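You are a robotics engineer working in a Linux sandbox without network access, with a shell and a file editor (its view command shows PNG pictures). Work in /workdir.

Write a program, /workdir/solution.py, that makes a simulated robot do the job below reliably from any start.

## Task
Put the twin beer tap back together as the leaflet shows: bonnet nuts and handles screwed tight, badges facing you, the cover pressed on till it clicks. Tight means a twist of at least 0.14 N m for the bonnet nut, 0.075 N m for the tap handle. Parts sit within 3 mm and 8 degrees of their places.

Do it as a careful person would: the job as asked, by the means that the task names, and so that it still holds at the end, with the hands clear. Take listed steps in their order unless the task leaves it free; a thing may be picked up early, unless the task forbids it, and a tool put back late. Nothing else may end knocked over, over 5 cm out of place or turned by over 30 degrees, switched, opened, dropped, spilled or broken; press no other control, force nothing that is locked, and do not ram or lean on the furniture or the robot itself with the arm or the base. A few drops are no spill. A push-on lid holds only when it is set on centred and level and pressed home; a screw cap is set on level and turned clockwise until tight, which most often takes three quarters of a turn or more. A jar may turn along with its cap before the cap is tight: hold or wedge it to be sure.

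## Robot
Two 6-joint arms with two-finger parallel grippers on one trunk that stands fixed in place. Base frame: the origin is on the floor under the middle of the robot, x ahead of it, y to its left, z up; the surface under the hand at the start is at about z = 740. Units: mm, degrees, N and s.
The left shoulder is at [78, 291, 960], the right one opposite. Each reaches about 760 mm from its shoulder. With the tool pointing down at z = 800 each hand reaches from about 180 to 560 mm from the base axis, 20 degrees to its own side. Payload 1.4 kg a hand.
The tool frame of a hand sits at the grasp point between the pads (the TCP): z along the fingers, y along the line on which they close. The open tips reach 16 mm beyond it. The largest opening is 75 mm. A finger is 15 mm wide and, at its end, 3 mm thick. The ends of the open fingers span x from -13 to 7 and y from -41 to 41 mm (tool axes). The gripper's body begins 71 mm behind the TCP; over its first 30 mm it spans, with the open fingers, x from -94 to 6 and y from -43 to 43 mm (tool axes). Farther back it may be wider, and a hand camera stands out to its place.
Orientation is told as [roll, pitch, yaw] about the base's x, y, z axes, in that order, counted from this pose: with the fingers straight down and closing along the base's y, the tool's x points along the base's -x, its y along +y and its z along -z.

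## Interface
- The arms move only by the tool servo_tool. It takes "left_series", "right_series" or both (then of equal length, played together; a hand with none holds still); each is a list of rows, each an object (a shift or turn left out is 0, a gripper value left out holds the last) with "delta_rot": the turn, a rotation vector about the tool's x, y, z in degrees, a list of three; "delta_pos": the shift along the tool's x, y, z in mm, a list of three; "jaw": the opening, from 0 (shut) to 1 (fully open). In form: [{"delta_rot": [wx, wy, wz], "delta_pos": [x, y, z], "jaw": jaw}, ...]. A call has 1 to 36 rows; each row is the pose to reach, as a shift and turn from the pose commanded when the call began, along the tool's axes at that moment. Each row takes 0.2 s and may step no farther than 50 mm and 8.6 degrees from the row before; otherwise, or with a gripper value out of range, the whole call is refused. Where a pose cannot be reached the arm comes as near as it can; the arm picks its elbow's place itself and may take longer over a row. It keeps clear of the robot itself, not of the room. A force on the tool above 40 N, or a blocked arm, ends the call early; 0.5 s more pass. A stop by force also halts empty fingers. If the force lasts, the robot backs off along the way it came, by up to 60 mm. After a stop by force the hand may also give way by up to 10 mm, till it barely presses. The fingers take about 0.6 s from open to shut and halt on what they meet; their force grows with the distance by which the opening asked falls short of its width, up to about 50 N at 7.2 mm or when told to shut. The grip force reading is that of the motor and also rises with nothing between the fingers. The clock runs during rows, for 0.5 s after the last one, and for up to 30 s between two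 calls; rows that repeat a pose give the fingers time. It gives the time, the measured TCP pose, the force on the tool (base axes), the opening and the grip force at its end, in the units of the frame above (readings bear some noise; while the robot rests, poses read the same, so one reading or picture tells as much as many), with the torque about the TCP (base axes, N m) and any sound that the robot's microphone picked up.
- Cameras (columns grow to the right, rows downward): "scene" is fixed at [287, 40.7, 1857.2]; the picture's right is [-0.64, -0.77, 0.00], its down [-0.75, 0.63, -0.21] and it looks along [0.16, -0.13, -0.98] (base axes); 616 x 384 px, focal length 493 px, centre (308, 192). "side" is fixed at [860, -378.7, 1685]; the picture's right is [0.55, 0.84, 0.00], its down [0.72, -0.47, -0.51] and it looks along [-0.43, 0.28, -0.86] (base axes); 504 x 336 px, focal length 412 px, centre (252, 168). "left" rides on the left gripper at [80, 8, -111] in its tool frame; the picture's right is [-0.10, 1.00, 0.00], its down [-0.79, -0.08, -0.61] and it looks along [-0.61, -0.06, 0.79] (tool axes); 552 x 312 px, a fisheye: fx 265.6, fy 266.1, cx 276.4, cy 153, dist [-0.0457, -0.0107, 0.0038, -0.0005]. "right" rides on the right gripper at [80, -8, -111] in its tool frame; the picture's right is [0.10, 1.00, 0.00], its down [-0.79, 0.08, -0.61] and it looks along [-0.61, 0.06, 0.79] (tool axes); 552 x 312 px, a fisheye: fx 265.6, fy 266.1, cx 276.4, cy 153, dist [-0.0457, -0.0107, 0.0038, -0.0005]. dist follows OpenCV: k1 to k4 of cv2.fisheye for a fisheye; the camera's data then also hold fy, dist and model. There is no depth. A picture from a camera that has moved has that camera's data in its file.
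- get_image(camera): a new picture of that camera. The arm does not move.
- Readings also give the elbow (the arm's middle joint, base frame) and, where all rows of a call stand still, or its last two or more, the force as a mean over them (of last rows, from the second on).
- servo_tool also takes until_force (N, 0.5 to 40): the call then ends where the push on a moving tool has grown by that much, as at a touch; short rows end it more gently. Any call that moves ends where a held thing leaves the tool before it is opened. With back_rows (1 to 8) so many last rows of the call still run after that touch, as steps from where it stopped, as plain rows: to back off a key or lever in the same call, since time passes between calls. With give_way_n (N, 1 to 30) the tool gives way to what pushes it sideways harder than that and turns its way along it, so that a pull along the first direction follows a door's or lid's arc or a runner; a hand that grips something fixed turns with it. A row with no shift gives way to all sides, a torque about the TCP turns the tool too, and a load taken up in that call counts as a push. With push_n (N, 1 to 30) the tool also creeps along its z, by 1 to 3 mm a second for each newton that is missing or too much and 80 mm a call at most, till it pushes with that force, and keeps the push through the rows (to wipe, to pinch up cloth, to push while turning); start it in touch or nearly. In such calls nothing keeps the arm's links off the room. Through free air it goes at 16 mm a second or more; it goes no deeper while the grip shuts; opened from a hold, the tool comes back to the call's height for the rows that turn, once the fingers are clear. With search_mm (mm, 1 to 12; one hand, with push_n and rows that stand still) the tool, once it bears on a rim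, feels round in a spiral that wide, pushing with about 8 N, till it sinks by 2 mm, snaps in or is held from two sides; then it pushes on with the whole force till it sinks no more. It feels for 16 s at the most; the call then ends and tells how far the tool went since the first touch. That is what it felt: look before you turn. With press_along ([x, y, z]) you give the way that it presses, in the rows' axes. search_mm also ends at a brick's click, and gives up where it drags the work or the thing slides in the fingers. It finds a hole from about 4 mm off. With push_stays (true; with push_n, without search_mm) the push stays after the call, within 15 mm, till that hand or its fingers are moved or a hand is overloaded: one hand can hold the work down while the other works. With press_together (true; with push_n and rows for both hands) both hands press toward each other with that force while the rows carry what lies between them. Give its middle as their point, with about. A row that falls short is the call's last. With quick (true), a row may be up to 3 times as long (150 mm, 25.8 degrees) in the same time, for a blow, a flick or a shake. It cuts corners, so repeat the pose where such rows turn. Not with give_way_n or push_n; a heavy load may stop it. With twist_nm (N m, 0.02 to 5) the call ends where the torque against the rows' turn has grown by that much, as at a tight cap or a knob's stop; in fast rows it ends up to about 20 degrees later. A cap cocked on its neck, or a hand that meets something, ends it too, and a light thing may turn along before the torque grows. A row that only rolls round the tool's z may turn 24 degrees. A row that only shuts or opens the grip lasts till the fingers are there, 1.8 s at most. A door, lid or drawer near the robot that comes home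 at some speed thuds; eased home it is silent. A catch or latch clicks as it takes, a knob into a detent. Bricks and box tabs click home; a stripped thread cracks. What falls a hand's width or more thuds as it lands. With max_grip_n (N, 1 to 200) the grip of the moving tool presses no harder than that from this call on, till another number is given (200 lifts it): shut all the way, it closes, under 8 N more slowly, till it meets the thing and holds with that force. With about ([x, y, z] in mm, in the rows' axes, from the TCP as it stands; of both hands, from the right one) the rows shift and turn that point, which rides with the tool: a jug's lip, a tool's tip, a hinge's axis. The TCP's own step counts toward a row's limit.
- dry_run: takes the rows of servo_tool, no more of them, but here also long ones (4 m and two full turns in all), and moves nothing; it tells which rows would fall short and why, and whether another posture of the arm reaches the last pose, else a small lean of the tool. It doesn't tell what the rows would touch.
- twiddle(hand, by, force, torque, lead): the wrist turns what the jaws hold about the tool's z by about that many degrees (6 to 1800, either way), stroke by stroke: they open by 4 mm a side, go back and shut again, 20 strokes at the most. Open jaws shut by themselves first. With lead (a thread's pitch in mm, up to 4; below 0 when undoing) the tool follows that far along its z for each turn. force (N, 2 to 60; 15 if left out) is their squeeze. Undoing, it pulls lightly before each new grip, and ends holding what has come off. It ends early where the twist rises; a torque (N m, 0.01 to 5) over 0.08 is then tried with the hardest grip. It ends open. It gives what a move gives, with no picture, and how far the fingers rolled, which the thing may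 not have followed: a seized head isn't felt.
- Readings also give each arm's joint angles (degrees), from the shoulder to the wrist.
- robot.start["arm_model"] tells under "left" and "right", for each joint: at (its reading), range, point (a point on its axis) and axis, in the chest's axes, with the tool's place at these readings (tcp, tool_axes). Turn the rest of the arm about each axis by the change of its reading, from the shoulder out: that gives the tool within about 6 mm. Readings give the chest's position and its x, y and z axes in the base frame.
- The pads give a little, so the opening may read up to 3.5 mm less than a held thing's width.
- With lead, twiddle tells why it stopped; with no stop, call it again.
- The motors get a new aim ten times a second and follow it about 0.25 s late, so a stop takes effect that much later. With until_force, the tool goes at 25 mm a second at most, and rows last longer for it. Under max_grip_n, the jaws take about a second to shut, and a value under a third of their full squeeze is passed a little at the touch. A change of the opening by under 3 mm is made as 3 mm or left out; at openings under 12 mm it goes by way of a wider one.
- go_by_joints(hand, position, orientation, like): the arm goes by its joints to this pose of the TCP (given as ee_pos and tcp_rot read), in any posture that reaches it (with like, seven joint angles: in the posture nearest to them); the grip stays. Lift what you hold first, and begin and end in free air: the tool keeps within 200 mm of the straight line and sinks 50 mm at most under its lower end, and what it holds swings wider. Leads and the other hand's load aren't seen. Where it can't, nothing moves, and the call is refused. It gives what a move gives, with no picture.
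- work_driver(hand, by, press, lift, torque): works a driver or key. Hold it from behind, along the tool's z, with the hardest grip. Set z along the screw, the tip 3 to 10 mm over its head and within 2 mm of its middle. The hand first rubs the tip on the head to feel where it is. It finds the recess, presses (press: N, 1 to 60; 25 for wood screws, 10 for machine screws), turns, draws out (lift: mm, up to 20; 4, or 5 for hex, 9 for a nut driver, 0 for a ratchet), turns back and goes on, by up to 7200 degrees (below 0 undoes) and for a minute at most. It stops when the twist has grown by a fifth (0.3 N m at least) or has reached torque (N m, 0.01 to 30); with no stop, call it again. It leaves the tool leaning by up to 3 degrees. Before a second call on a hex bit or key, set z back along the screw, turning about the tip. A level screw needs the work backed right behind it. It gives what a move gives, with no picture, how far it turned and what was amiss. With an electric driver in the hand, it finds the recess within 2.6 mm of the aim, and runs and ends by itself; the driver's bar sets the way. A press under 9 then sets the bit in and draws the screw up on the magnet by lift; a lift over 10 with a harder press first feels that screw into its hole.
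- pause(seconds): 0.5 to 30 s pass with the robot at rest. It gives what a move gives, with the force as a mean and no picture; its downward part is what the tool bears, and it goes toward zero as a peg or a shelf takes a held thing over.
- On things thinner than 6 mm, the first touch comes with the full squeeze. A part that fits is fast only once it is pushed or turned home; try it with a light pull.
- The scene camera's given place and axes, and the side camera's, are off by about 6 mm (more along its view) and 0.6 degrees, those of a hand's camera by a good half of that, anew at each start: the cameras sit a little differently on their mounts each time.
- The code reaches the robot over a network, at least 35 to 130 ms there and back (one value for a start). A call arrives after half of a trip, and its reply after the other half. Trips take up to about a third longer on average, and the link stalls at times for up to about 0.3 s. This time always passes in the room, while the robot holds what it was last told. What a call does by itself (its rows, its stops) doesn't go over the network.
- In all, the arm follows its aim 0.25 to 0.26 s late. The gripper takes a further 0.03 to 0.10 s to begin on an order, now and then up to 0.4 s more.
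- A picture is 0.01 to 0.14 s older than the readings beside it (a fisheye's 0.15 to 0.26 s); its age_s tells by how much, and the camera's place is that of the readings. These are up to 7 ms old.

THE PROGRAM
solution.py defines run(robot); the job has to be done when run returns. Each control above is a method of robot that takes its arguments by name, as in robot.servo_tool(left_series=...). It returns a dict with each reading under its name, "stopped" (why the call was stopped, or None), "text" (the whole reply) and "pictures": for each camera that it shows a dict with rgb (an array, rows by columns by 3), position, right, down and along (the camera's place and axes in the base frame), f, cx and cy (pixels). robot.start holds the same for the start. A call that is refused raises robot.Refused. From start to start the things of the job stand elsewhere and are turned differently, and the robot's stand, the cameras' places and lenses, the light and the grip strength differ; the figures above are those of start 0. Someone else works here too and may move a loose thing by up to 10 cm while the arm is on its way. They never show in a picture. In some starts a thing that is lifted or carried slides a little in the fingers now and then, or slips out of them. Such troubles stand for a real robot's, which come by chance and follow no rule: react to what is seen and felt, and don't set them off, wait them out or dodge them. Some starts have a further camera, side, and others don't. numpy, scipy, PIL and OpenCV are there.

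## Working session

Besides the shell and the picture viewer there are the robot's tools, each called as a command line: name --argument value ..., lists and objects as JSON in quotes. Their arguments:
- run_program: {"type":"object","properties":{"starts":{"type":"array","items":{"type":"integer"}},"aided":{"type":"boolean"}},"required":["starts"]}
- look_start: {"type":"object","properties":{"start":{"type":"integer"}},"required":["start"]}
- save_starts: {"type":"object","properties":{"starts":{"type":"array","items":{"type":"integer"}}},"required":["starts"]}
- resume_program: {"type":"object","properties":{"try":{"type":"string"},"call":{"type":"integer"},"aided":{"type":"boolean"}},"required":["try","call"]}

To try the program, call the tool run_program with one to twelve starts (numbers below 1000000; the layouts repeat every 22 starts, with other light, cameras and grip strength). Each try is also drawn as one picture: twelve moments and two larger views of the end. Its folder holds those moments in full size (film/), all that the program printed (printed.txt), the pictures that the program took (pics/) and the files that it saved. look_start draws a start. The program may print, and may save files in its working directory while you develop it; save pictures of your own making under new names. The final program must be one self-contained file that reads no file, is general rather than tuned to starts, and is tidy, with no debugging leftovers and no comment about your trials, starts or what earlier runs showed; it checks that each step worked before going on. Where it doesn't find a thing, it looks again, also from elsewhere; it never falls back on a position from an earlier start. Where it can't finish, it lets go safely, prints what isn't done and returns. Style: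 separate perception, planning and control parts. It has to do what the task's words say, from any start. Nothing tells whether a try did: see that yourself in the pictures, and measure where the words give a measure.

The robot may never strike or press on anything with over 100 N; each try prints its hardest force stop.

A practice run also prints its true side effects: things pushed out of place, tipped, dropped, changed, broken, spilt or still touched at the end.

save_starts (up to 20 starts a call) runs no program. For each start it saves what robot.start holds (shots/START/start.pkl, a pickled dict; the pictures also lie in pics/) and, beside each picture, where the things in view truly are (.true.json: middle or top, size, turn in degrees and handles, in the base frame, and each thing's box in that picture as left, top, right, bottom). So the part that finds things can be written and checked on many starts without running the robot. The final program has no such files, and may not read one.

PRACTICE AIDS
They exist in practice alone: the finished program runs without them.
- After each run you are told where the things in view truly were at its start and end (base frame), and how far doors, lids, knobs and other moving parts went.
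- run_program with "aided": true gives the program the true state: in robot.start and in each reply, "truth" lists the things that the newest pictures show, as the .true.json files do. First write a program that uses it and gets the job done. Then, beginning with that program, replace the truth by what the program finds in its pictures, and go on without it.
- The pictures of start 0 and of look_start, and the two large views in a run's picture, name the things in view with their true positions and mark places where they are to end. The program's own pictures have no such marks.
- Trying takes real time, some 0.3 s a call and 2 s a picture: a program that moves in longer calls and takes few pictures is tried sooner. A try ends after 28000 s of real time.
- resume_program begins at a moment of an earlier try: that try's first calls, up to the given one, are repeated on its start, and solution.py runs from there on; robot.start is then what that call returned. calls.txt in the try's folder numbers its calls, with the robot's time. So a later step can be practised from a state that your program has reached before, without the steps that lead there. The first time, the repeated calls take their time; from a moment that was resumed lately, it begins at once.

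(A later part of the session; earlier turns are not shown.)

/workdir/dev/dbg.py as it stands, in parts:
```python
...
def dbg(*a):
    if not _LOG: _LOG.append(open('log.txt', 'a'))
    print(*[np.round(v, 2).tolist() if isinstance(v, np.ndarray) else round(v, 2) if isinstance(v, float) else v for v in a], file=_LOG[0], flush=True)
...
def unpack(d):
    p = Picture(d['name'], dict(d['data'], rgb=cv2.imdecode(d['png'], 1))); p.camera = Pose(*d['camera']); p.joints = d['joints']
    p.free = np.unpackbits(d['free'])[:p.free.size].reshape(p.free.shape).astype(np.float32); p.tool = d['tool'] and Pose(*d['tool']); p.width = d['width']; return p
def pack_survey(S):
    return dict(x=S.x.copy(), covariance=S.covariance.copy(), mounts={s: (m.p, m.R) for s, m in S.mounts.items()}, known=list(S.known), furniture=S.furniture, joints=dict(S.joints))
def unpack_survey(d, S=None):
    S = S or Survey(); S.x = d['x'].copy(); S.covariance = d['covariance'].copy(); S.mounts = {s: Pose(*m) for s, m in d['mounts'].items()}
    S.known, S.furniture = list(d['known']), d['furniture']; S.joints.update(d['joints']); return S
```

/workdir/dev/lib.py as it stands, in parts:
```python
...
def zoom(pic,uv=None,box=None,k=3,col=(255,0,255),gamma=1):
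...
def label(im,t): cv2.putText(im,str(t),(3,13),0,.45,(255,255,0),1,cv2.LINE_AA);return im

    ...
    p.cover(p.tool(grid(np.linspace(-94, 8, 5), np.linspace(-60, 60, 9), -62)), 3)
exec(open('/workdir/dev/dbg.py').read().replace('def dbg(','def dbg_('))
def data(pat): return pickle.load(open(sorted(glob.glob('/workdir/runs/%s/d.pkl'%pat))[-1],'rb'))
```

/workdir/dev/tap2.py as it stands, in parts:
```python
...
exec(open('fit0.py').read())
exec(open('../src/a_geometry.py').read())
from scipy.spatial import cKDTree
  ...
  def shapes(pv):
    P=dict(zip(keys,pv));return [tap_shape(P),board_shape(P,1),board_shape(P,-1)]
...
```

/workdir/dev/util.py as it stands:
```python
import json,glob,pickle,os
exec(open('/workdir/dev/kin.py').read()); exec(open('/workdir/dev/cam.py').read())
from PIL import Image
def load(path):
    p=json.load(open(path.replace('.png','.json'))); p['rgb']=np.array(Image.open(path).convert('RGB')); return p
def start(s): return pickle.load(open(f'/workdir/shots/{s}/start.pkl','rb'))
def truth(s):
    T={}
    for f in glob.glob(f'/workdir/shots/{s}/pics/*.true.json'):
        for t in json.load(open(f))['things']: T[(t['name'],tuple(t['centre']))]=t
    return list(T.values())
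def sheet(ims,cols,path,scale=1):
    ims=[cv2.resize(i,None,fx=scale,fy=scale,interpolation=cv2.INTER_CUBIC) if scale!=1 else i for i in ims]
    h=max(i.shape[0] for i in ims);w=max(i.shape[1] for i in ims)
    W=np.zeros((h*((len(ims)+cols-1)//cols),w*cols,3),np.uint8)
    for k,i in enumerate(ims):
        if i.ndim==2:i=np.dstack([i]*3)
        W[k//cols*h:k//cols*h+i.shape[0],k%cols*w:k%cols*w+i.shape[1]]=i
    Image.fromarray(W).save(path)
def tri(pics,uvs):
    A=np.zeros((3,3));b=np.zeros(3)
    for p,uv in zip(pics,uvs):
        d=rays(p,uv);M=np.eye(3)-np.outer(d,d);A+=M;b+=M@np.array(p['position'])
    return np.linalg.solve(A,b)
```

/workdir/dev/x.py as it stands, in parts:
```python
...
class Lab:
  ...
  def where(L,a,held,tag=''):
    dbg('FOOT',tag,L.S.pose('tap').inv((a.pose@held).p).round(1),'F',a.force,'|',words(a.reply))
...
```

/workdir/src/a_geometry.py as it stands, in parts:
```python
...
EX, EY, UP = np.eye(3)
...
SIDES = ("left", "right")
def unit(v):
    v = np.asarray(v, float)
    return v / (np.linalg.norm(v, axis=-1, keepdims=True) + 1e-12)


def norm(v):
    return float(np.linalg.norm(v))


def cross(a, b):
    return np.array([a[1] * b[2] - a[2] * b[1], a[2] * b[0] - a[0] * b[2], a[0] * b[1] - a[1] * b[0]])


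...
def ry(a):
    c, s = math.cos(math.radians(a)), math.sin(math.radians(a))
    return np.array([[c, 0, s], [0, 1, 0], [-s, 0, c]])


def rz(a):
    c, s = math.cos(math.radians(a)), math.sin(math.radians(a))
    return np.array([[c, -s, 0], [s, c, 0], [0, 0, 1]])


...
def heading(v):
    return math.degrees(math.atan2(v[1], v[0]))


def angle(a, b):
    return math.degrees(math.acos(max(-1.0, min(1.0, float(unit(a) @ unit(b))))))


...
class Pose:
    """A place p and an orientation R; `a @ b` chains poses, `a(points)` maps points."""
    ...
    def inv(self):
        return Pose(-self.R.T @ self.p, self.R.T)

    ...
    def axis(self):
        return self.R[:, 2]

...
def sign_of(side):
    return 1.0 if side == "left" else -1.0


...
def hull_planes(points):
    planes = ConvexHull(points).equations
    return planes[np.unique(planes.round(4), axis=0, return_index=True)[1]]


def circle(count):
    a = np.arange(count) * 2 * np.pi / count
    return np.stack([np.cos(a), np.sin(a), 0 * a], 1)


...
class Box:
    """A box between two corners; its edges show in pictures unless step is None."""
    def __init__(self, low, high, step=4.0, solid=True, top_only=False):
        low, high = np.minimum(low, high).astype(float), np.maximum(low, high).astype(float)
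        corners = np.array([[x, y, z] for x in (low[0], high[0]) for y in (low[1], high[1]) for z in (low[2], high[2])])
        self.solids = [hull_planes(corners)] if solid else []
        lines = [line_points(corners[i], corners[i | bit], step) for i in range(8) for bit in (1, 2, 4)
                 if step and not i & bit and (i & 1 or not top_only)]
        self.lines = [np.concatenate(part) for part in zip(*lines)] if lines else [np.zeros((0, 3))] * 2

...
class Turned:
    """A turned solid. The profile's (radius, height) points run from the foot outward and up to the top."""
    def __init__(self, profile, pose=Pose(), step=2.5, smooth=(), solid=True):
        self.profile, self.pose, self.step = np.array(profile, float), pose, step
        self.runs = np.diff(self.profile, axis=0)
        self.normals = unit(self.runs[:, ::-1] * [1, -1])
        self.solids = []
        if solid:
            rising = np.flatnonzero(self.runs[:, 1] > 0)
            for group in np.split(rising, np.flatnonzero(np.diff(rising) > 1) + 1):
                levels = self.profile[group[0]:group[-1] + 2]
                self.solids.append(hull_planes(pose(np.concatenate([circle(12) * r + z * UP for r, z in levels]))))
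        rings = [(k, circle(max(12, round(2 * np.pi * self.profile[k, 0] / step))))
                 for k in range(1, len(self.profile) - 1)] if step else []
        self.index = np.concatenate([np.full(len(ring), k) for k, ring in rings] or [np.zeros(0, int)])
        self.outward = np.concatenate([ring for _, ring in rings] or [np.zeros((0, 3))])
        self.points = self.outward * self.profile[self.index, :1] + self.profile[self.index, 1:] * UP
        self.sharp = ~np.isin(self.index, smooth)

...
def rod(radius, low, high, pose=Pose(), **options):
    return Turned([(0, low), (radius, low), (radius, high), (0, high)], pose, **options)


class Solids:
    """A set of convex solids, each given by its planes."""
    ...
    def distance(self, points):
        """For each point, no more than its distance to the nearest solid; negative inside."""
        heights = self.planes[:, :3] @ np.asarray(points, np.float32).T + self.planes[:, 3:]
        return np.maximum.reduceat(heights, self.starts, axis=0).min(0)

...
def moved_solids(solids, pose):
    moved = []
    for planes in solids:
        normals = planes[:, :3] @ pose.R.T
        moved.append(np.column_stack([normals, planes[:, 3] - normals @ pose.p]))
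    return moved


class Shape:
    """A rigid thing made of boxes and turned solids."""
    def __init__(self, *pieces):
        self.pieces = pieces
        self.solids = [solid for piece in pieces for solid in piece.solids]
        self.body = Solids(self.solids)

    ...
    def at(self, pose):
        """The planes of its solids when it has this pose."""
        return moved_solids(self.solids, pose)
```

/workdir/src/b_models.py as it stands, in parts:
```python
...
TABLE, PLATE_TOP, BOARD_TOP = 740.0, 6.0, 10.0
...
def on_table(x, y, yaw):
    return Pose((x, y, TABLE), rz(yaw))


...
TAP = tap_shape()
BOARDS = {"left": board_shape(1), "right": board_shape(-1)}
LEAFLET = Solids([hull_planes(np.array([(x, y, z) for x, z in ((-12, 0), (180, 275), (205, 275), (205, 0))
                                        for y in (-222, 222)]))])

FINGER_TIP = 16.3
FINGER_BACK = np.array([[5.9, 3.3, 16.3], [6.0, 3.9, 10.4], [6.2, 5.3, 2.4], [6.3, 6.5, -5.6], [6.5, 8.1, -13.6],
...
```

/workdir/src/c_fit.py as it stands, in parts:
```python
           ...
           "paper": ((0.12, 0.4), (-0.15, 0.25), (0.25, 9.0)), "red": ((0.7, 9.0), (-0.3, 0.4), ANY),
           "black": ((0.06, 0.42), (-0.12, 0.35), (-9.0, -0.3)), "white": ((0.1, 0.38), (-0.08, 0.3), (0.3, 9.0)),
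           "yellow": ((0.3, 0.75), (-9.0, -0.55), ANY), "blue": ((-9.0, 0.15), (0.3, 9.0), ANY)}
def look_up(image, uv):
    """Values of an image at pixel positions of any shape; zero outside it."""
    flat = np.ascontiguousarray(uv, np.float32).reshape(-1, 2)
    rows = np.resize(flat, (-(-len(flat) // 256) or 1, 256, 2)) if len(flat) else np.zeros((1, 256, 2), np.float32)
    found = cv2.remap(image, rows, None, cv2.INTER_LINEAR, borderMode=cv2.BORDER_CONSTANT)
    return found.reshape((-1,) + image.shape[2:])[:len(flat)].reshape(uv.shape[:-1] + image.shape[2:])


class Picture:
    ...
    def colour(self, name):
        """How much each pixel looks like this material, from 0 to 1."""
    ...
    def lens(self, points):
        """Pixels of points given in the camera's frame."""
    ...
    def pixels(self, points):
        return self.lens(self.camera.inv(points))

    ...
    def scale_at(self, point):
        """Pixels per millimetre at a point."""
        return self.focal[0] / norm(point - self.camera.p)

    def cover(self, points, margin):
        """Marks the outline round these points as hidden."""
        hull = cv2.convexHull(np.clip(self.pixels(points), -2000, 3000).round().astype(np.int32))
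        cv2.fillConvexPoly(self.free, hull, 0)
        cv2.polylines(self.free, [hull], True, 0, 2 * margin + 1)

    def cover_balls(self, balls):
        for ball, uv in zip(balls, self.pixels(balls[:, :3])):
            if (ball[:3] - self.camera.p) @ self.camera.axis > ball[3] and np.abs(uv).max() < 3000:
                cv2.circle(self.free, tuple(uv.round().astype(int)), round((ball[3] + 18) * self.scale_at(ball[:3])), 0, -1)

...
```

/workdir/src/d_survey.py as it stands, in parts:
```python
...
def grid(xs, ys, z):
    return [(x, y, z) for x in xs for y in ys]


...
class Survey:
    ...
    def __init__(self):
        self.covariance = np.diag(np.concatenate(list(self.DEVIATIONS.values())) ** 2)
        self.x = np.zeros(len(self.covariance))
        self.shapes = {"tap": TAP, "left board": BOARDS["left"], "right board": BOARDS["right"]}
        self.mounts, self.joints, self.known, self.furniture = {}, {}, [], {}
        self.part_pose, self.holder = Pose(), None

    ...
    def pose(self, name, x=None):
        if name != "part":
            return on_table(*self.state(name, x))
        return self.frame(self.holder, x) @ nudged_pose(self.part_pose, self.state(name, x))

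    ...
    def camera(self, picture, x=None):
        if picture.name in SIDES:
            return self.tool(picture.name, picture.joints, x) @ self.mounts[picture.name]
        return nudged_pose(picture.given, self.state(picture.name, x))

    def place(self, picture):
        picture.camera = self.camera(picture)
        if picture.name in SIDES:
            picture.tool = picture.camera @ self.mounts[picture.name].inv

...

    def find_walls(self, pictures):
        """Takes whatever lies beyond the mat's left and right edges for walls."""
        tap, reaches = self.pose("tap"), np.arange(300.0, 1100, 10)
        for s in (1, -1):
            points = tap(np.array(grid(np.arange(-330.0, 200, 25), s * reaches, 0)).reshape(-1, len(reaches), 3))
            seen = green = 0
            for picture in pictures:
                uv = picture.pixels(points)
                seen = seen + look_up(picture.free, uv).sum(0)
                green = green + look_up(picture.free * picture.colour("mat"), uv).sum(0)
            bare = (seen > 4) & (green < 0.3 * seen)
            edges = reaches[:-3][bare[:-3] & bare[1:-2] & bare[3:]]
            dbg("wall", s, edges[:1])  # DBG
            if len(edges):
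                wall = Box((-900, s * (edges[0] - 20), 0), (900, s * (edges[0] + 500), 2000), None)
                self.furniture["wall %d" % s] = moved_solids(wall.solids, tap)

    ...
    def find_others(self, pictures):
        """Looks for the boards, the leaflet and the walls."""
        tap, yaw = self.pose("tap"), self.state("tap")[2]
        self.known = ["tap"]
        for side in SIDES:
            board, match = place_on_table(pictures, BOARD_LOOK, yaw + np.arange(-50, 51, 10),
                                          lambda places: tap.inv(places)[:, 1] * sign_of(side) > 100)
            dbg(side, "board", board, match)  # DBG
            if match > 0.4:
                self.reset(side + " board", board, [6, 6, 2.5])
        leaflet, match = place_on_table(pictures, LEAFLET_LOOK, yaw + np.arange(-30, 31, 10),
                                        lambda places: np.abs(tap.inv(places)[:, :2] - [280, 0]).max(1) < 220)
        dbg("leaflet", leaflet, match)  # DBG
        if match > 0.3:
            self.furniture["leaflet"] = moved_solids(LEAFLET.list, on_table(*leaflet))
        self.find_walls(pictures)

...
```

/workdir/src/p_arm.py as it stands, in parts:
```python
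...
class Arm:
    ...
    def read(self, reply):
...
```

```bash
cd /workdir/dev; cat >> lib.py <<'E'
SETS={13:'020',14:'020',15:'021',0:'021',1:'021',6:'021',18:'021',4:'021'}
def dataset(s):
    D=data('%s_start%d'%(SETS[s],s));S=unpack_survey(D['survey'])
    B=[t for t in D['truth'] if t['name']=='parts board'];a=[];b=[]
    for t in B:
        n=min(('left board','right board'),key=lambda n:norm(S.pose(n).p[:2]-t['centre'][:2]));a.append(S.pose(n).p);b.append(np.r_[t['centre'][:2],TABLE])
    a,b=np.array(a),np.array(b);dy=heading(a[1]-a[0])-heading(b[1]-b[0]) if len(a)>1 else 0
    G=Pose(a.mean(0),rz(dy))@Pose(-b.mean(0))
    for t in D['truth']+[t for t,_,_ in D['parts']]:t['c']=G(t['centre'])
    return D,S
E
python - <<'E'
from lib import *
ims=[]
for s,nm,f in((15,'seat ring',0),(0,'seat ring',0),(14,'seat ring',1),(18,'friction ring',0),(13,'bonnet nut',1),(14,'bonnet nut',1),(6,'bonnet nut',0)):
    D,S=dataset(s)
    for t,_,ps in D['parts']:
        if t['name']==nm and (t['tilt']>5 or not f):
            for p in map(unpack,ps):
                u,v=p.pixels(t['c']);h=24 if 'ring' in nm else 40
                ims.append(label(zoom(p,None,(u-h,v-h,u+h,v+h),96/h,gamma=.8),'%d %s %d'%(s,nm[:4],t['tilt'])))
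sheet(ims,8,'../v/a.png')
E
```

```text
(no output)
```

View /workdir/v/a.png

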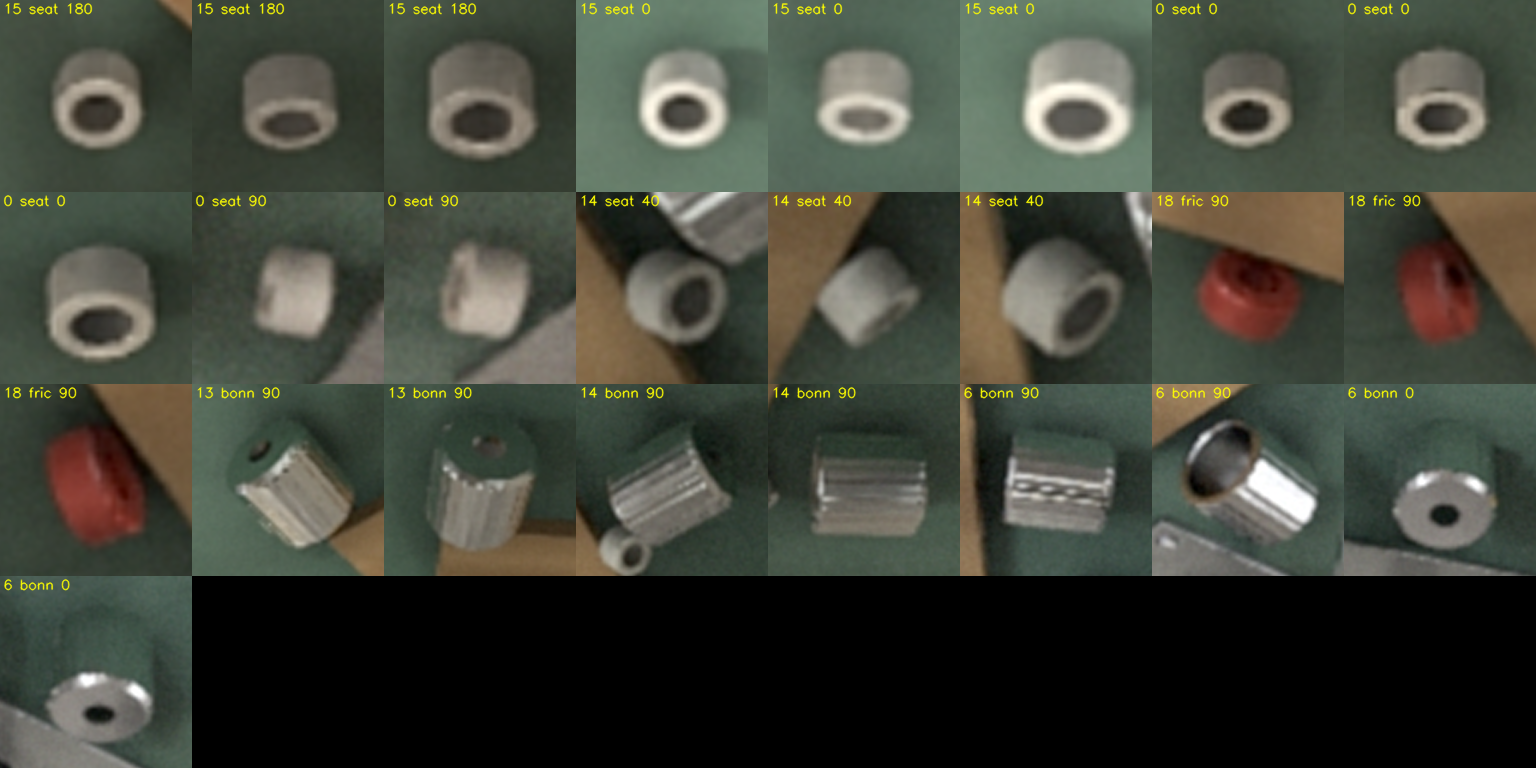

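```bash
cd /workdir/dev; python - <<'E'
from lib import *
ims=[]
for s,nm in((15,'tap handle'),(1,'tap handle'),(6,'tap handle'),(0,'ball lever')):
    D,S=dataset(s)
    for t,_,ps in D['parts']:
        if t['name']==nm:
            for p in map(unpack,ps):
                u,v=p.pixels(t['c']);h=64
                ims.append(label(zoom(p,None,(u-h,v-h,u+h,v+h),2.3,gamma=.7),'%d %s %d'%(s,nm[:4],t['tilt'])))
sheet(ims[:15],5,'../v/a.png')
E
```

```text
(no output)
```

View /workdir/v/a.png

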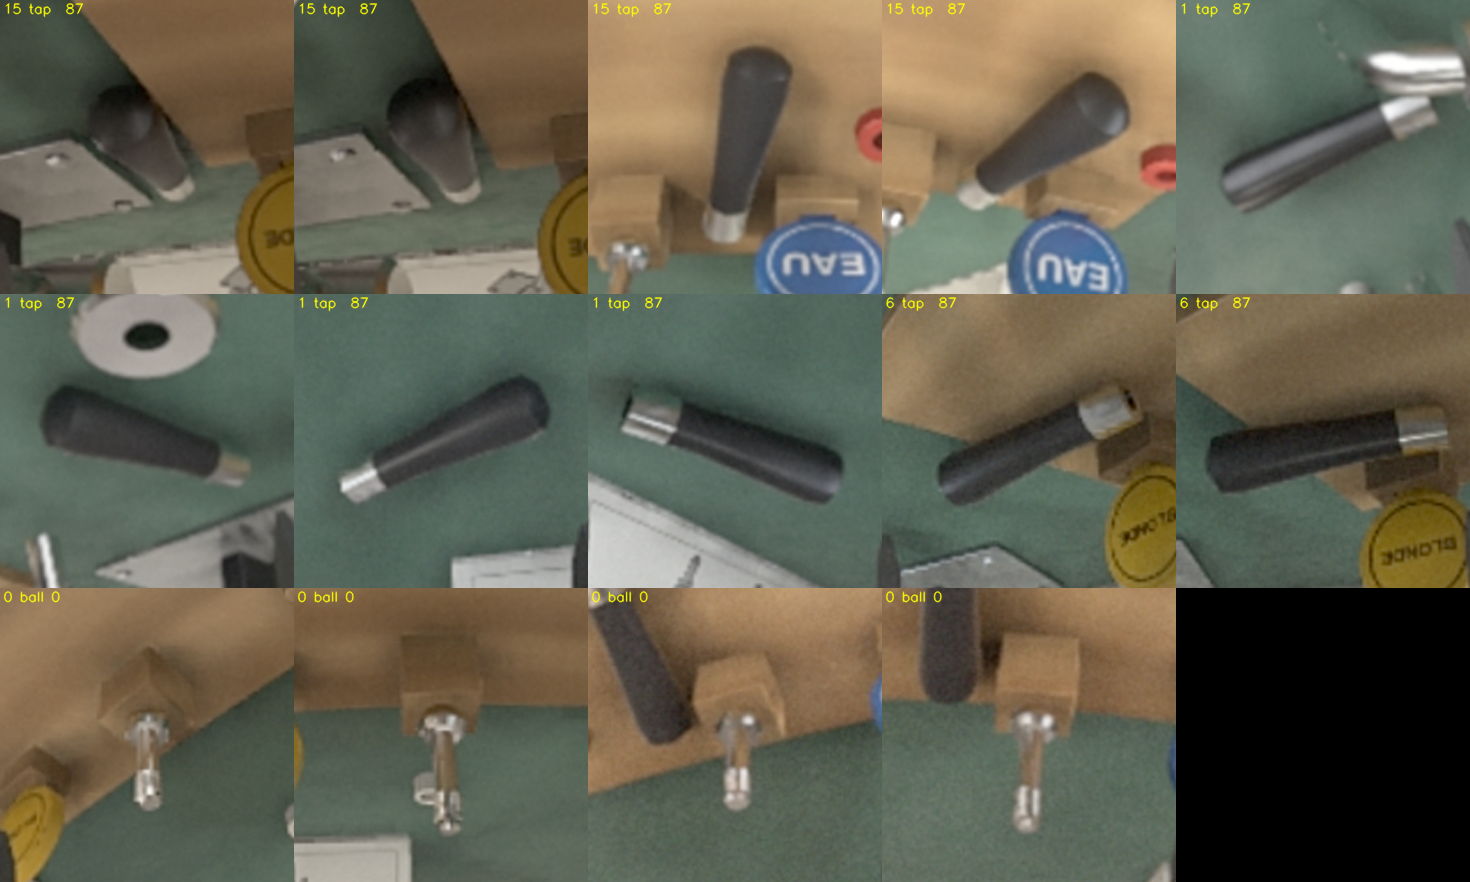

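```bash
cd /workdir; python - <<'E'
s=open('src/a_geometry.py').read()
s=s.replace('''        self.solids = [hull_planes(corners)] if solid else []
''','''        self.hulls = [corners] if solid else []
        self.solids = [hull_planes(hull) for hull in self.hulls]
''')
s=s.replace('''        self.solids = []
        if solid:
''','''        self.hulls = []
        if solid:
''')
s=s.replace('''                self.solids.append(hull_planes(pose(np.concatenate([circle(12) * r + z * UP for r, z in levels]))))
''','''                self.hulls.append(pose(np.concatenate([circle(12) * r + z * UP for r, z in levels])))
        self.solids = [hull_planes(hull) for hull in self.hulls]
''')
s=s.replace('''        self.solids = [solid for piece in pieces for solid in piece.solids]
''','''        self.hulls = [hull for piece in pieces for hull in piece.hulls]
        self.solids = [solid for piece in pieces for solid in piece.solids]
''')
open('src/a_geometry.py','w').write(s)
s=open('src/b_models.py').read()
old=s[s.index('LEAFLET = '):s.index('FINGER_TIP =')]
new='''LEAFLET = np.array([(x, y, z) for x, z in ((-12, 0), (180, 275), (205, 275), (205, 0)) for y in (-222, 222)])

OWN, OTHER, UNSURE, MIRROR = 1, -1, 0, 2


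class Kind:
    """A kind of part. Its frame lies at its foot, with z along its axis."""

    def __init__(self, name, shape, radius, height):
        self.name, self.shape, self.radius, self.height = name, shape, radius, height


class LooseKind(Kind):
    """A turned part that may lie anywhere. `looks` tells how each stretch of its profile shows `colour`."""

    def __init__(self, name, profile, looks, colour, count, smooth=(), either_way=False):
        body = Turned(profile, step=1.5, smooth=smooth)
        super().__init__(name, Shape(body), *body.profile.max(0))
        self.body, self.colour, self.count, self.either_way = body, colour, count, either_way
        step, patches = math.sqrt(self.radius * (self.radius + self.height) / 22), []
        for start, run, (outward, upward), look in zip(body.profile, body.runs, body.normals, looks):
            rows = max(1, round(norm(run) / step))
            for r, z in start + run * ((np.arange(rows) + 0.5) / rows)[:, None]:
                ring = circle(max(6, round(2 * np.pi * r / step)))
                area = 2 * np.pi * r * norm(run) / rows / len(ring)
                patches += [np.r_[way * r + UP * (z - self.height / 2), way * outward + UP * upward, area, look] for way in ring]
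        patches = np.array(patches, np.float32)
        self.points, self.normals, self.areas, self.looks = patches[:, :3], patches[:, 3:6], patches[:, 6], patches[:, 7]

    def radius_at(self, z):
        outer = self.body.profile[self.body.profile[:, 0] > 0.6 * self.radius]
        return float(np.interp(z, outer[:, 1], outer[:, 0]))


def tube(inner, outer, height):
    return [(0, 0), (inner, 0), (outer, 0), (outer, height), (inner, height), (0, height)]


COVER = LooseKind("cover", [(0, 0), (22, 0), (22, 11.5), (19.5, 14), (0, 14)], [OWN] * 4, "black", 1)
SEAT_RING = LooseKind("seat ring", tube(5.7, 9, 12), [UNSURE, OWN, OWN, OWN, UNSURE], "white", 2, either_way=True)
FRICTION_RING = LooseKind("friction ring", tube(5, 10.5, 9), [UNSURE, OWN, OWN, OWN, UNSURE], "red", 2, either_way=True)
NUT = LooseKind("bonnet nut", [(0, 0), (14, 0), (17, 0), (17, 33), (15.3, 35), (5.3, 35), (0, 35)],
                [OWN, MIRROR, MIRROR, MIRROR, MIRROR, UNSURE], "grey", 2)
HANDLE = LooseKind("handle", [(0, 0), (8.3, 0), (8.3, 15), (8.6, 28), (11.8, 70), (12, 78), (9.5, 83.5), (0, 86)],
                   [UNSURE, OTHER, OWN, OWN, OWN, OWN, OWN], "black", 2, smooth=(3, 4, 5, 6))
LOOSE_KINDS = (COVER, SEAT_RING, FRICTION_RING, NUT, HANDLE)
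LEVER = Kind("ball lever", Shape(Box((-5, -2.2, 0), (5, 2.2, 25), 1.5),
                                 Turned([(0, 24), (6, 24), (7, 28), (9, 28), (9, 32), (4, 32), (4, 72), (0, 72)],
                                        step=1.5, smooth=(1, 2))), 9, 72)
BADGE = Kind("badge", Shape(Box((-2.5, -7, 0), (2.5, 7, 18), 1.5),
                            rod(25, -4, 4, Pose((0, 0, 42), ry(90)), step=2.0)), 25, 67)


def racked(kind, side):
    """Where a lever or a badge stands on its board."""
    return Pose((40, 0, 12)) if kind is LEVER else Pose((40, -75 * sign_of(side), BOARD_TOP))


'''
s=s.replace(old,new)
open('src/b_models.py','w').write(s)
s=open('src/d_survey.py').read()
s=s.replace('''            self.furniture["leaflet"] = moved_solids(LEAFLET.list, on_table(*leaflet))''','''            self.leaflet = on_table(*leaflet)(LEAFLET)
            self.furniture["leaflet"] = [hull_planes(self.leaflet)]''')
s=s.replace("self.part_pose, self.holder = Pose(), None","self.leaflet, self.part_pose, self.holder = None, Pose(), None")
s=s.replace('''    def find_walls(''','''    def ground(self, points):
        """The height of the table, a board or the tap's plate under these points."""
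        heights = np.full(points.shape[:-1], TABLE)
        for name in self.known:
            corners, local = self.shapes[name].hulls[0], self.pose(name).inv(points)
            over = ((local > corners[0]) & (local < corners[-1]))[..., :2].all(-1)
            heights[over] = TABLE + corners[-1, 2]
        return heights

    def find_walls(''')
open('src/d_survey.py','w').write(s)
s=open('src/c_fit.py').read()
old=s[s.index('    def cover(self'):s.index('    def cover_balls')]
new='''    def cover(self, points, margin, mask=None):
        """Marks the outline round these points as hidden."""
        mask, seen = self.free if mask is None else mask, self.camera.inv(points)
        seen = seen[seen[:, 2] > 0]
        if len(seen):
            hull = cv2.convexHull(np.clip(self.lens(seen), -2000, 3000).round().astype(np.int32))
            cv2.fillConvexPoly(mask, hull, 0)
            cv2.polylines(mask, [hull], True, 0, 2 * margin + 1)

'''
s=s.replace(old,new)
s=s.replace('''"black": ((0.06, 0.42), (-0.12, 0.35), (-9.0, -0.3)), "white": ((0.1, 0.38), (-0.08, 0.3), (0.3, 9.0)),''','''"black": ((0.09, 0.4), (-0.1, 0.35), (-9.0, 0.0)), "white": ((0.1, 0.38), (-0.1, 0.3), (0.1, 9.0)),''')
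open('src/c_fit.py','w').write(s)
s=open('dev/dbg.py').read()
s=s.replace("furniture=S.furniture, joints","furniture=S.furniture, leaflet=S.leaflet, joints").replace("S.joints.update(d['joints']);","S.joints.update(d['joints']); S.leaflet = d.get('leaflet');")
open('dev/dbg.py','w').write(s)
E
cat > src/e_parts.py <<'E'


# ----------------------------------------------------------------------------
# Perception: the loose parts
# ----------------------------------------------------------------------------

class Part:
    """A part, where it is, and how well it matched the pictures there."""

    def __init__(self, kind, pose, match=1.0):
        self.kind, self.pose, self.match = kind, pose, match

    @property
    def middle(self):
        return self.pose((0, 0, self.kind.height / 2))

    @property
    def tilt(self):
        return angle(self.pose.axis, UP)

    def solids(self):
        return self.kind.shape.at(self.pose)

    def hulls(self):
        return [self.pose(hull) for hull in self.kind.shape.hulls]


class Sight:
    """A picture as evidence for parts: +1 where it has their colour, -1 where not, 0 where it cannot tell."""

    def __init__(self, picture, survey, hulls):
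        self.picture, self.maps = picture, {}
        self.plain, self.off_plate = picture.free.copy(), np.ones_like(picture.free)
        plate, *tap = (survey.pose("tap")(hull) for hull in TAP.hulls)
        for hull in tap + list(hulls) + [survey.leaflet] * (survey.leaflet is not None):
            picture.cover(hull, 1, self.plain)
        picture.cover(plate, 1, self.off_plate)

    def evidence(self, colour):
        """The evidence, and beside it its weight."""
        if colour not in self.maps:
            likeness = self.picture.colour(colour)
            weight = self.plain * self.off_plate if colour == "grey" else self.plain
            if colour == "red":
                weight = np.maximum(weight, (likeness > 0.5) * self.picture.free)
            self.maps[colour] = np.dstack([(2 * likeness - 1) * weight, weight]).astype(np.float32)
        return self.maps[colour]

    def worth(self, point, colour):
        """How much the picture can tell of a part at this point."""
        weight = look_up(self.evidence(colour), self.picture.pixels(point + 12 * circle(8)))[:, 1].mean()
        return weight * min(self.picture.scale_at(point), 1.5)


def frames_along(axes):
    across = unit(np.cross(np.where(np.abs(axes[:, 2:]) < 0.99, UP, EY), axes))
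    return np.stack([across, np.cross(axes, across), axes], -1)


def match_poses(kind, sights, middles, axes):
    """How much more, from -1 to 1, the pictures show a part's colour within each pose's outline than round it."""
    frames = frames_along(axes).transpose(0, 2, 1).astype(np.float32)
    points, normals = middles[:, None].astype(np.float32) + kind.points @ frames, kind.normals @ frames
    sums = np.zeros((2, len(middles), 2))
    for sight in sights:
        picture, evidence = sight.picture, sight.evidence(kind.colour)
        view = unit(picture.camera.p - middles)
        facing = np.einsum("nmi,ni->nm", normals, view.astype(np.float32))
        skyward = 2 * facing * normals[..., 2] > view[:, 2:] + 0.1
        shares = np.maximum(facing, 0) * kind.areas * np.where(kind.looks == MIRROR, np.where(skyward, 1, -0.5), kind.looks)
        shares /= np.maximum(shares, 0).sum(1, keepdims=True) + 1e-6
        seen = look_up(evidence, picture.pixels(points))
        sideways = unit(np.cross(axes, view) + 1e-6)
        ways = circle(12)[:, :2] @ np.stack([sideways, np.cross(view, sideways)], 1)
        along = np.einsum("nki,ni->nk", ways, axes)[..., None]
        ends = np.where(np.abs(along) < 1e-3, 0, np.sign(along)) * axes[:, None] * kind.height / 2
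        rim = unit(ways - along * axes[:, None]) * kind.radius + ways * (2 + 1.5 / picture.scale_at(middles[0]))
        halo = look_up(evidence, picture.pixels(middles[:, None] + ends + rim))
        worth = min(picture.scale_at(middles[0]), 1.5)
        sums[0] += worth * np.einsum("nm,nmi->ni", np.maximum(shares, 0), seen)
        sums[1] += worth * (np.einsum("nm,nmi->ni", np.maximum(-shares, 0), seen) + halo.mean(1))
    inside, outside = sums[..., 0] / (sums[..., 1] + 0.1)
    return (inside - outside) / 2


def rest_poses(kind, survey, tries):
    """The middles and axes of a part set down as in each (x, y, tilt, bearing)."""
    tilt, bearing = np.radians(tries[:, 2:4]).T
    axes = np.stack([np.sin(tilt) * np.cos(bearing), np.sin(tilt) * np.sin(bearing), np.cos(tilt)], 1)
    outline = np.concatenate([circle(8) * kind.radius_at(z) + UP * (z - kind.height / 2)
                              for z in np.linspace(0, kind.height, 2 + int(kind.height // 25))])
    points = tries[:, None, :3] * [1, 1, 0] + outline @ frames_along(axes).transpose(0, 2, 1)
    return np.column_stack([tries[:, :2], (survey.ground(points) - points[..., 2]).max(1)]), axes


def resting_tilts(kind):
    """The tilts at which a part lies still by itself, and the range in which it may lean on something."""
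    if kind is HANDLE:
        return [87.0], (70, 104)
    if kind is COVER:
        return [0.0], (8, 35)
    return [0.0, 90.0], (10, 75 if kind.either_way else 110)


def guess_poses(kind, sights, survey, near, spread, count=500):
    """For each way of resting, the part near a point that best matches the pictures; the best one first."""
    sights = sorted(sights, key=lambda sight: -sight.worth(near, kind.colour))[:4]
    random, found = np.random.default_rng(0), []
    still, leaning_range = resting_tilts(kind)
    for low, high in [(tilt, tilt) for tilt in still] + [leaning_range]:
        size = count if high else count // 3
        tries = np.column_stack([near[:2] + random.normal(0, spread, (size, 2)), random.uniform(low, high, size),
                                 random.uniform(0, 360, size)])
        for scale in (1.0, 0.5, 0.25, None):
            middles, axes = rest_poses(kind, survey, tries)
            scores = match_poses(kind, sights, middles, axes)
            order = np.argsort(-scores)
            if scale is None or scores[order[0]] < 0.2:
                break
            best = tries[order[:10]]
            turned = best + [0, 0, 0, 180]
            steps = random.normal(0, scale, (size // 30 * 10, 4)) * [0.4 * spread, 0.4 * spread, 10, 15]
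            tries = np.concatenate([best, turned, best.repeat(size // 30, 0) + steps])
            tries[:, 2] = np.clip(tries[:, 2], low, high)
        frame = frames_along(axes[order[:1]])[0]
        pose = Pose(middles[order[0]] - frame[:, 2] * kind.height / 2, frame)
        found.append(Part(kind, pose, scores[order[0]] - (0.05 if low < high else 0.0)))
    return sorted(found, key=lambda part: -part.match)


def colour_spots(sights, survey, colour, height, limit):
    """Points at this height over the ground where the pictures agree on a colour, with mat or wood round them."""
    xs, ys = np.arange(110.0, 900, 4), np.arange(-780.0, 780, 4)
    points = np.array(grid(xs, ys, 0)).reshape(len(xs), len(ys), 3)
    points[..., 2] = survey.ground(points) + height
    total = backing = weights = 0
    for sight in sights:
        picture = sight.picture
        uv = picture.pixels(points)
        worth = np.minimum(picture.focal[0] / np.linalg.norm(points - picture.camera.p, axis=2), 1.0)
        seen = look_up(sight.evidence(colour), uv)
        total, weights = total + worth * seen[..., 0], weights + worth * seen[..., 1]
        backing = backing + worth * seen[..., 1] * look_up(picture.colour("mat") + picture.colour("wood"), uv)
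    agreed = cv2.GaussianBlur(total / (weights + 0.2), (0, 0), 1.0)
    on_table_top = cv2.blur(backing, (21, 21)) > 0.3 * cv2.blur(weights, (21, 21))
    scores = np.where(on_table_top & (agreed > 0), agreed - 0.5 * cv2.blur(agreed, (15, 15)), 0)
    spots = []
    while len(spots) < limit and scores.max() > 0.1:
        i, j = np.unravel_index(np.argmax(scores), scores.shape)
        spots.append(points[i, j])
        scores[max(i - 5, 0):i + 6, max(j - 5, 0):j + 6] = 0
    return spots


def overlap(a, b):
    """Whether two guesses claim the same place."""
    return min(Solids(a.solids()).distance([b.middle])[0], Solids(b.solids()).distance([a.middle])[0]) < 4


def find_parts(sights, survey, kinds):
    """All likely places of parts of these kinds, the best match first."""
    guesses = []
    for kind in kinds:
        for spot in colour_spots(sights, survey, kind.colour, 28 if kind is NUT else 8, 10):
            guesses.append(guess_poses(kind, sights, survey, spot, 18 if kind is HANDLE else 7, 300)[0])
    parts = []
    for guess in sorted(guesses, key=lambda part: -part.match - 0.001 * (part.kind.height + part.kind.radius)):
        if guess.match > 0.3 and not any(overlap(guess, part) for part in parts):
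            parts.append(guess)
    return parts
E
cd dev; cat >> lib.py <<'E'
NAMES={'manifold cover':COVER,'seat ring':SEAT_RING,'friction ring':FRICTION_RING,'bonnet nut':NUT,'tap handle':HANDLE}
def racks(S):return [h for s in SIDES for k in(LEVER,BADGE) for h in Part(k,S.pose(s+' board')@racked(k,s)).hulls()]
def leaf(S,s):
    import ast
    l=[l for l in open(glob.glob('/workdir/runs/%s_start%d/log.txt'%(SETS[s],s))[0]) if l.startswith('leaflet')][-1]
    S.leaflet=on_table(*ast.literal_eval(l[8:l.index(']')+1]))(LEAFLET)
E
cat > t11.py <<'E'
from lib import *
for s in map(int,sys.argv[1:]):
    D,S=dataset(s);leaf(S,s);t0=time.time()
    sights=[Sight(unpack(p),S,racks(S)) for p in D['over']]
    parts=find_parts(sights,S,LOOSE_KINDS);print('start',s,'%.1f s'%(time.time()-t0));used=set()
    for k in LOOSE_KINDS:
        o=[]
        for t in D['truth']:
            if NAMES.get(t['name']) is k:
                c=[p for p in parts if p.kind is k and norm(p.middle-t['c'])<25]
                if c:used.add(c[0]);o.append('%.2f d%.0f t%d/%d'%(c[0].match,norm(c[0].middle-t['c']),c[0].tilt,t['tilt']))
                else:o.append('MISS %s %s'%(t['centre'],[(p.kind.name,round(p.match,2)) for p in parts if norm(p.middle-t['c'])<25]))
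        print('  ',k.name[:6],o,'FALSE',[(round(float(p.match),2),*p.middle.astype(int).tolist()[:2]) for p in parts if p.kind is k and p not in used][:3])
E
(python t11.py 0 1 4 6 > /tmp/o1 2>&1 &  python t11.py 13 14 15 18 > /tmp/o2 2>&1; wait); cat /tmp/o1 /tmp/o2
```

```text
start 0 4.8 s
   cover ['0.80 d1 t0/0'] FALSE [(0.36, 228, 603)]
   seat r ['0.85 d3 t0/0', '0.86 d1 t90/90'] FALSE [(0.43, 524, -163), (0.39, 525, -100), (0.36, 583, -161)]
   fricti ['0.78 d2 t0/0', '0.69 d5 t17/0'] FALSE []
   bonnet ['0.78 d1 t0/0', '0.92 d2 t0/0'] FALSE [(0.54, 881, 216), (0.49, 151, -80), (0.48, 156, -50)]
   handle ['0.77 d5 t103/97', '0.70 d2 t87/87'] FALSE [(0.71, 209, 620), (0.65, 596, -90), (0.53, 132, -65)]
start 1 5.0 s
   cover ["MISS [241.0, 0.0, 747.0] [('handle', np.float64(0.43))]"] FALSE [(0.41, 190, 650)]
   seat r ['0.54 d1 t0/0', '0.94 d1 t0/0'] FALSE [(0.41, 484, -35), (0.33, 544, -113), (0.33, 484, -102)]
   fricti ['0.52 d3 t0/0', '0.68 d1 t47/48'] FALSE []
   bonnet ['0.90 d1 t0/0', '0.73 d2 t0/0'] FALSE [(0.57, 893, 114), (0.55, 892, 89), (0.53, 890, 247)]
   handle ['0.76 d1 t87/87', '0.77 d7 t87/87'] FALSE [(0.65, 171, 683), (0.54, 570, -4), (0.43, 232, 18)]
start 4 4.1 s
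   cover ["MISS [392.0, 182.0, 747.0] [('bonnet nut', np.float64(0.75))]"] FALSE [(0.46, 348, 469)]
   seat r ['0.86 d1 t0/0', '0.85 d3 t0/0'] FALSE [(0.66, 367, 412), (0.61, 426, 489), (0.47, 508, 309)]
   fricti ['0.69 d2 t0/0', '0.80 d6 t26/0'] FALSE []
   bonnet ['0.91 d1 t0/0', '0.82 d4 t0/0'] FALSE [(0.75, 379, 195), (0.69, 503, 550), (0.65, 126, 454)]
   handle ['0.81 d17 t87/88', '0.68 d2 t87/87'] FALSE [(0.69, 106, 439), (0.66, 95, 271), (0.5, 101, 300)]
start 6 4.5 s
   cover ["MISS [364.0, -214.0, 747.0] [('handle', np.float64(0.43))]"] FALSE [(0.41, 285, 584)]
   seat r ['0.78 d4 t0/0', '0.89 d0 t0/0'] FALSE [(0.43, 583, -160), (0.38, 628, -163), (0.37, 579, -9)]
   fricti ['0.68 d2 t0/0', '0.70 d2 t0/0'] FALSE []
   bonnet ['0.92 d2 t0/0', '0.83 d2 t90/90'] FALSE [(0.43, 206, -96), (0.41, 205, 15), (0.4, 208, -66)]
   handle ['0.76 d2 t87/87', '0.77 d2 t87/87'] FALSE [(0.72, 261, 612), (0.68, 634, -97), (0.43, 375, -228)]
start 13 4.8 s
   cover ['0.57 d2 t0/0'] FALSE [(0.44, 613, -172)]
   seat r ['0.68 d5 t41/0', '0.72 d4 t90/0'] FALSE [(0.42, 530, -71), (0.39, 168, 386), (0.38, 533, -257)]
   fricti ['0.58 d4 t10/0', '0.82 d1 t0/0'] FALSE []
   bonnet ['0.86 d2 t90/90', '0.84 d2 t0/0'] FALSE [(0.44, 164, 14), (0.43, 163, -7), (0.42, 160, -100)]
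   handle ['0.66 d3 t72/77', '0.57 d2 t87/87'] FALSE [(0.7, 209, 537), (0.6, 585, -198), (0.59, 136, -6)]
start 14 4.7 s
   cover ['0.42 d1 t0/0'] FALSE []
   seat r ['0.73 d6 t44/40', '0.76 d3 t0/0'] FALSE [(0.49, 477, -263), (0.46, 527, -264), (0.44, 481, -74)]
   fricti ['0.74 d7 t23/0', '0.70 d6 t28/0'] FALSE []
   bonnet ['0.80 d2 t90/90', '0.90 d3 t0/0'] FALSE [(0.39, 154, -50), (0.35, 131, -565), (0.33, 121, -594)]
   handle ['0.67 d3 t87/87', '0.79 d2 t87/86'] FALSE [(0.56, 139, -111), (0.35, 122, -258), (0.32, 116, -296)]
start 15 4.6 s
   cover ['0.75 d3 t0/0'] FALSE [(0.38, 224, 695)]
   seat r ['0.77 d3 t90/180', '0.73 d2 t0/0'] FALSE [(0.45, 167, -479), (0.36, 160, 575), (0.34, 581, -41)]
   fricti ['0.78 d4 t20/0', '0.91 d2 t0/0'] FALSE []
   bonnet ['0.88 d3 t0/0', '0.91 d2 t0/0'] FALSE [(0.66, 514, 118), (0.42, 158, -3), (0.41, 159, -37)]
   handle ['0.83 d1 t87/87', '0.75 d3 t87/87'] FALSE [(0.74, 208, 730), (0.59, 138, -49)]
start 18 4.6 s
   cover ['0.62 d1 t0/0'] FALSE [(0.36, 194, 502)]
   seat r ['0.89 d1 t0/0', '0.87 d1 t0/0'] FALSE [(0.57, 434, 349), (0.37, 483, -75)]
   fricti ['0.77 d1 t90/90', '0.52 d9 t90/0'] FALSE []
   bonnet ['0.93 d1 t0/0', '0.93 d2 t0/0'] FALSE [(0.62, 815, -539), (0.61, 462, -248), (0.49, 888, -48)]
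   handle ['0.72 d16 t87/87', '0.83 d2 t87/87'] FALSE [(0.58, 174, 537), (0.53, 143, -90), (0.53, 142, -23)]
```

```bash
cd /workdir/dev; cat > t12.py <<'E'
from lib import *
ims=[]
for s in (1,4,6,14):
    D,S=dataset(s);t=[t for t in D['truth'] if t['name']=='manifold cover'][0];row=[]
    P=[unpack(p) for p in D['over']+[p for u,_,ps in D['parts'] if u['name']=='manifold cover' for p in ps]]
    P=[p for p in P if look_up(p.free,p.pixels(t['c']+30*circle(6))).min()>.9]
    for p in P[:5]+P[-2:]:
        u,v=p.pixels(t['c']);h=45*p.scale_at(t['c'])
        a=look_up(p.tones,p.pixels(t['c']+UP*7+10*circle(8))).mean(0);b=np.median(look_up(p.tones,p.pixels(t['c']-UP*7+45*circle(12))),0)
        im=label(zoom(p,None,(u-h,v-h,u+h,v+h),95/h,gamma=.8),'%d %s %.2f %.2f %.2f'%(s,p.name[0],*a));cv2.putText(im,'%.2f %.2f %.2f'%tuple(b),(3,180),0,.45,(0,255,255),1);row.append(im[:186,:186])
    ims+=row+[row[0]*0]*(7-len(row))
sheet(ims,7,'../v/a.png')
E
python t12.py
```

```text
(no output)
```

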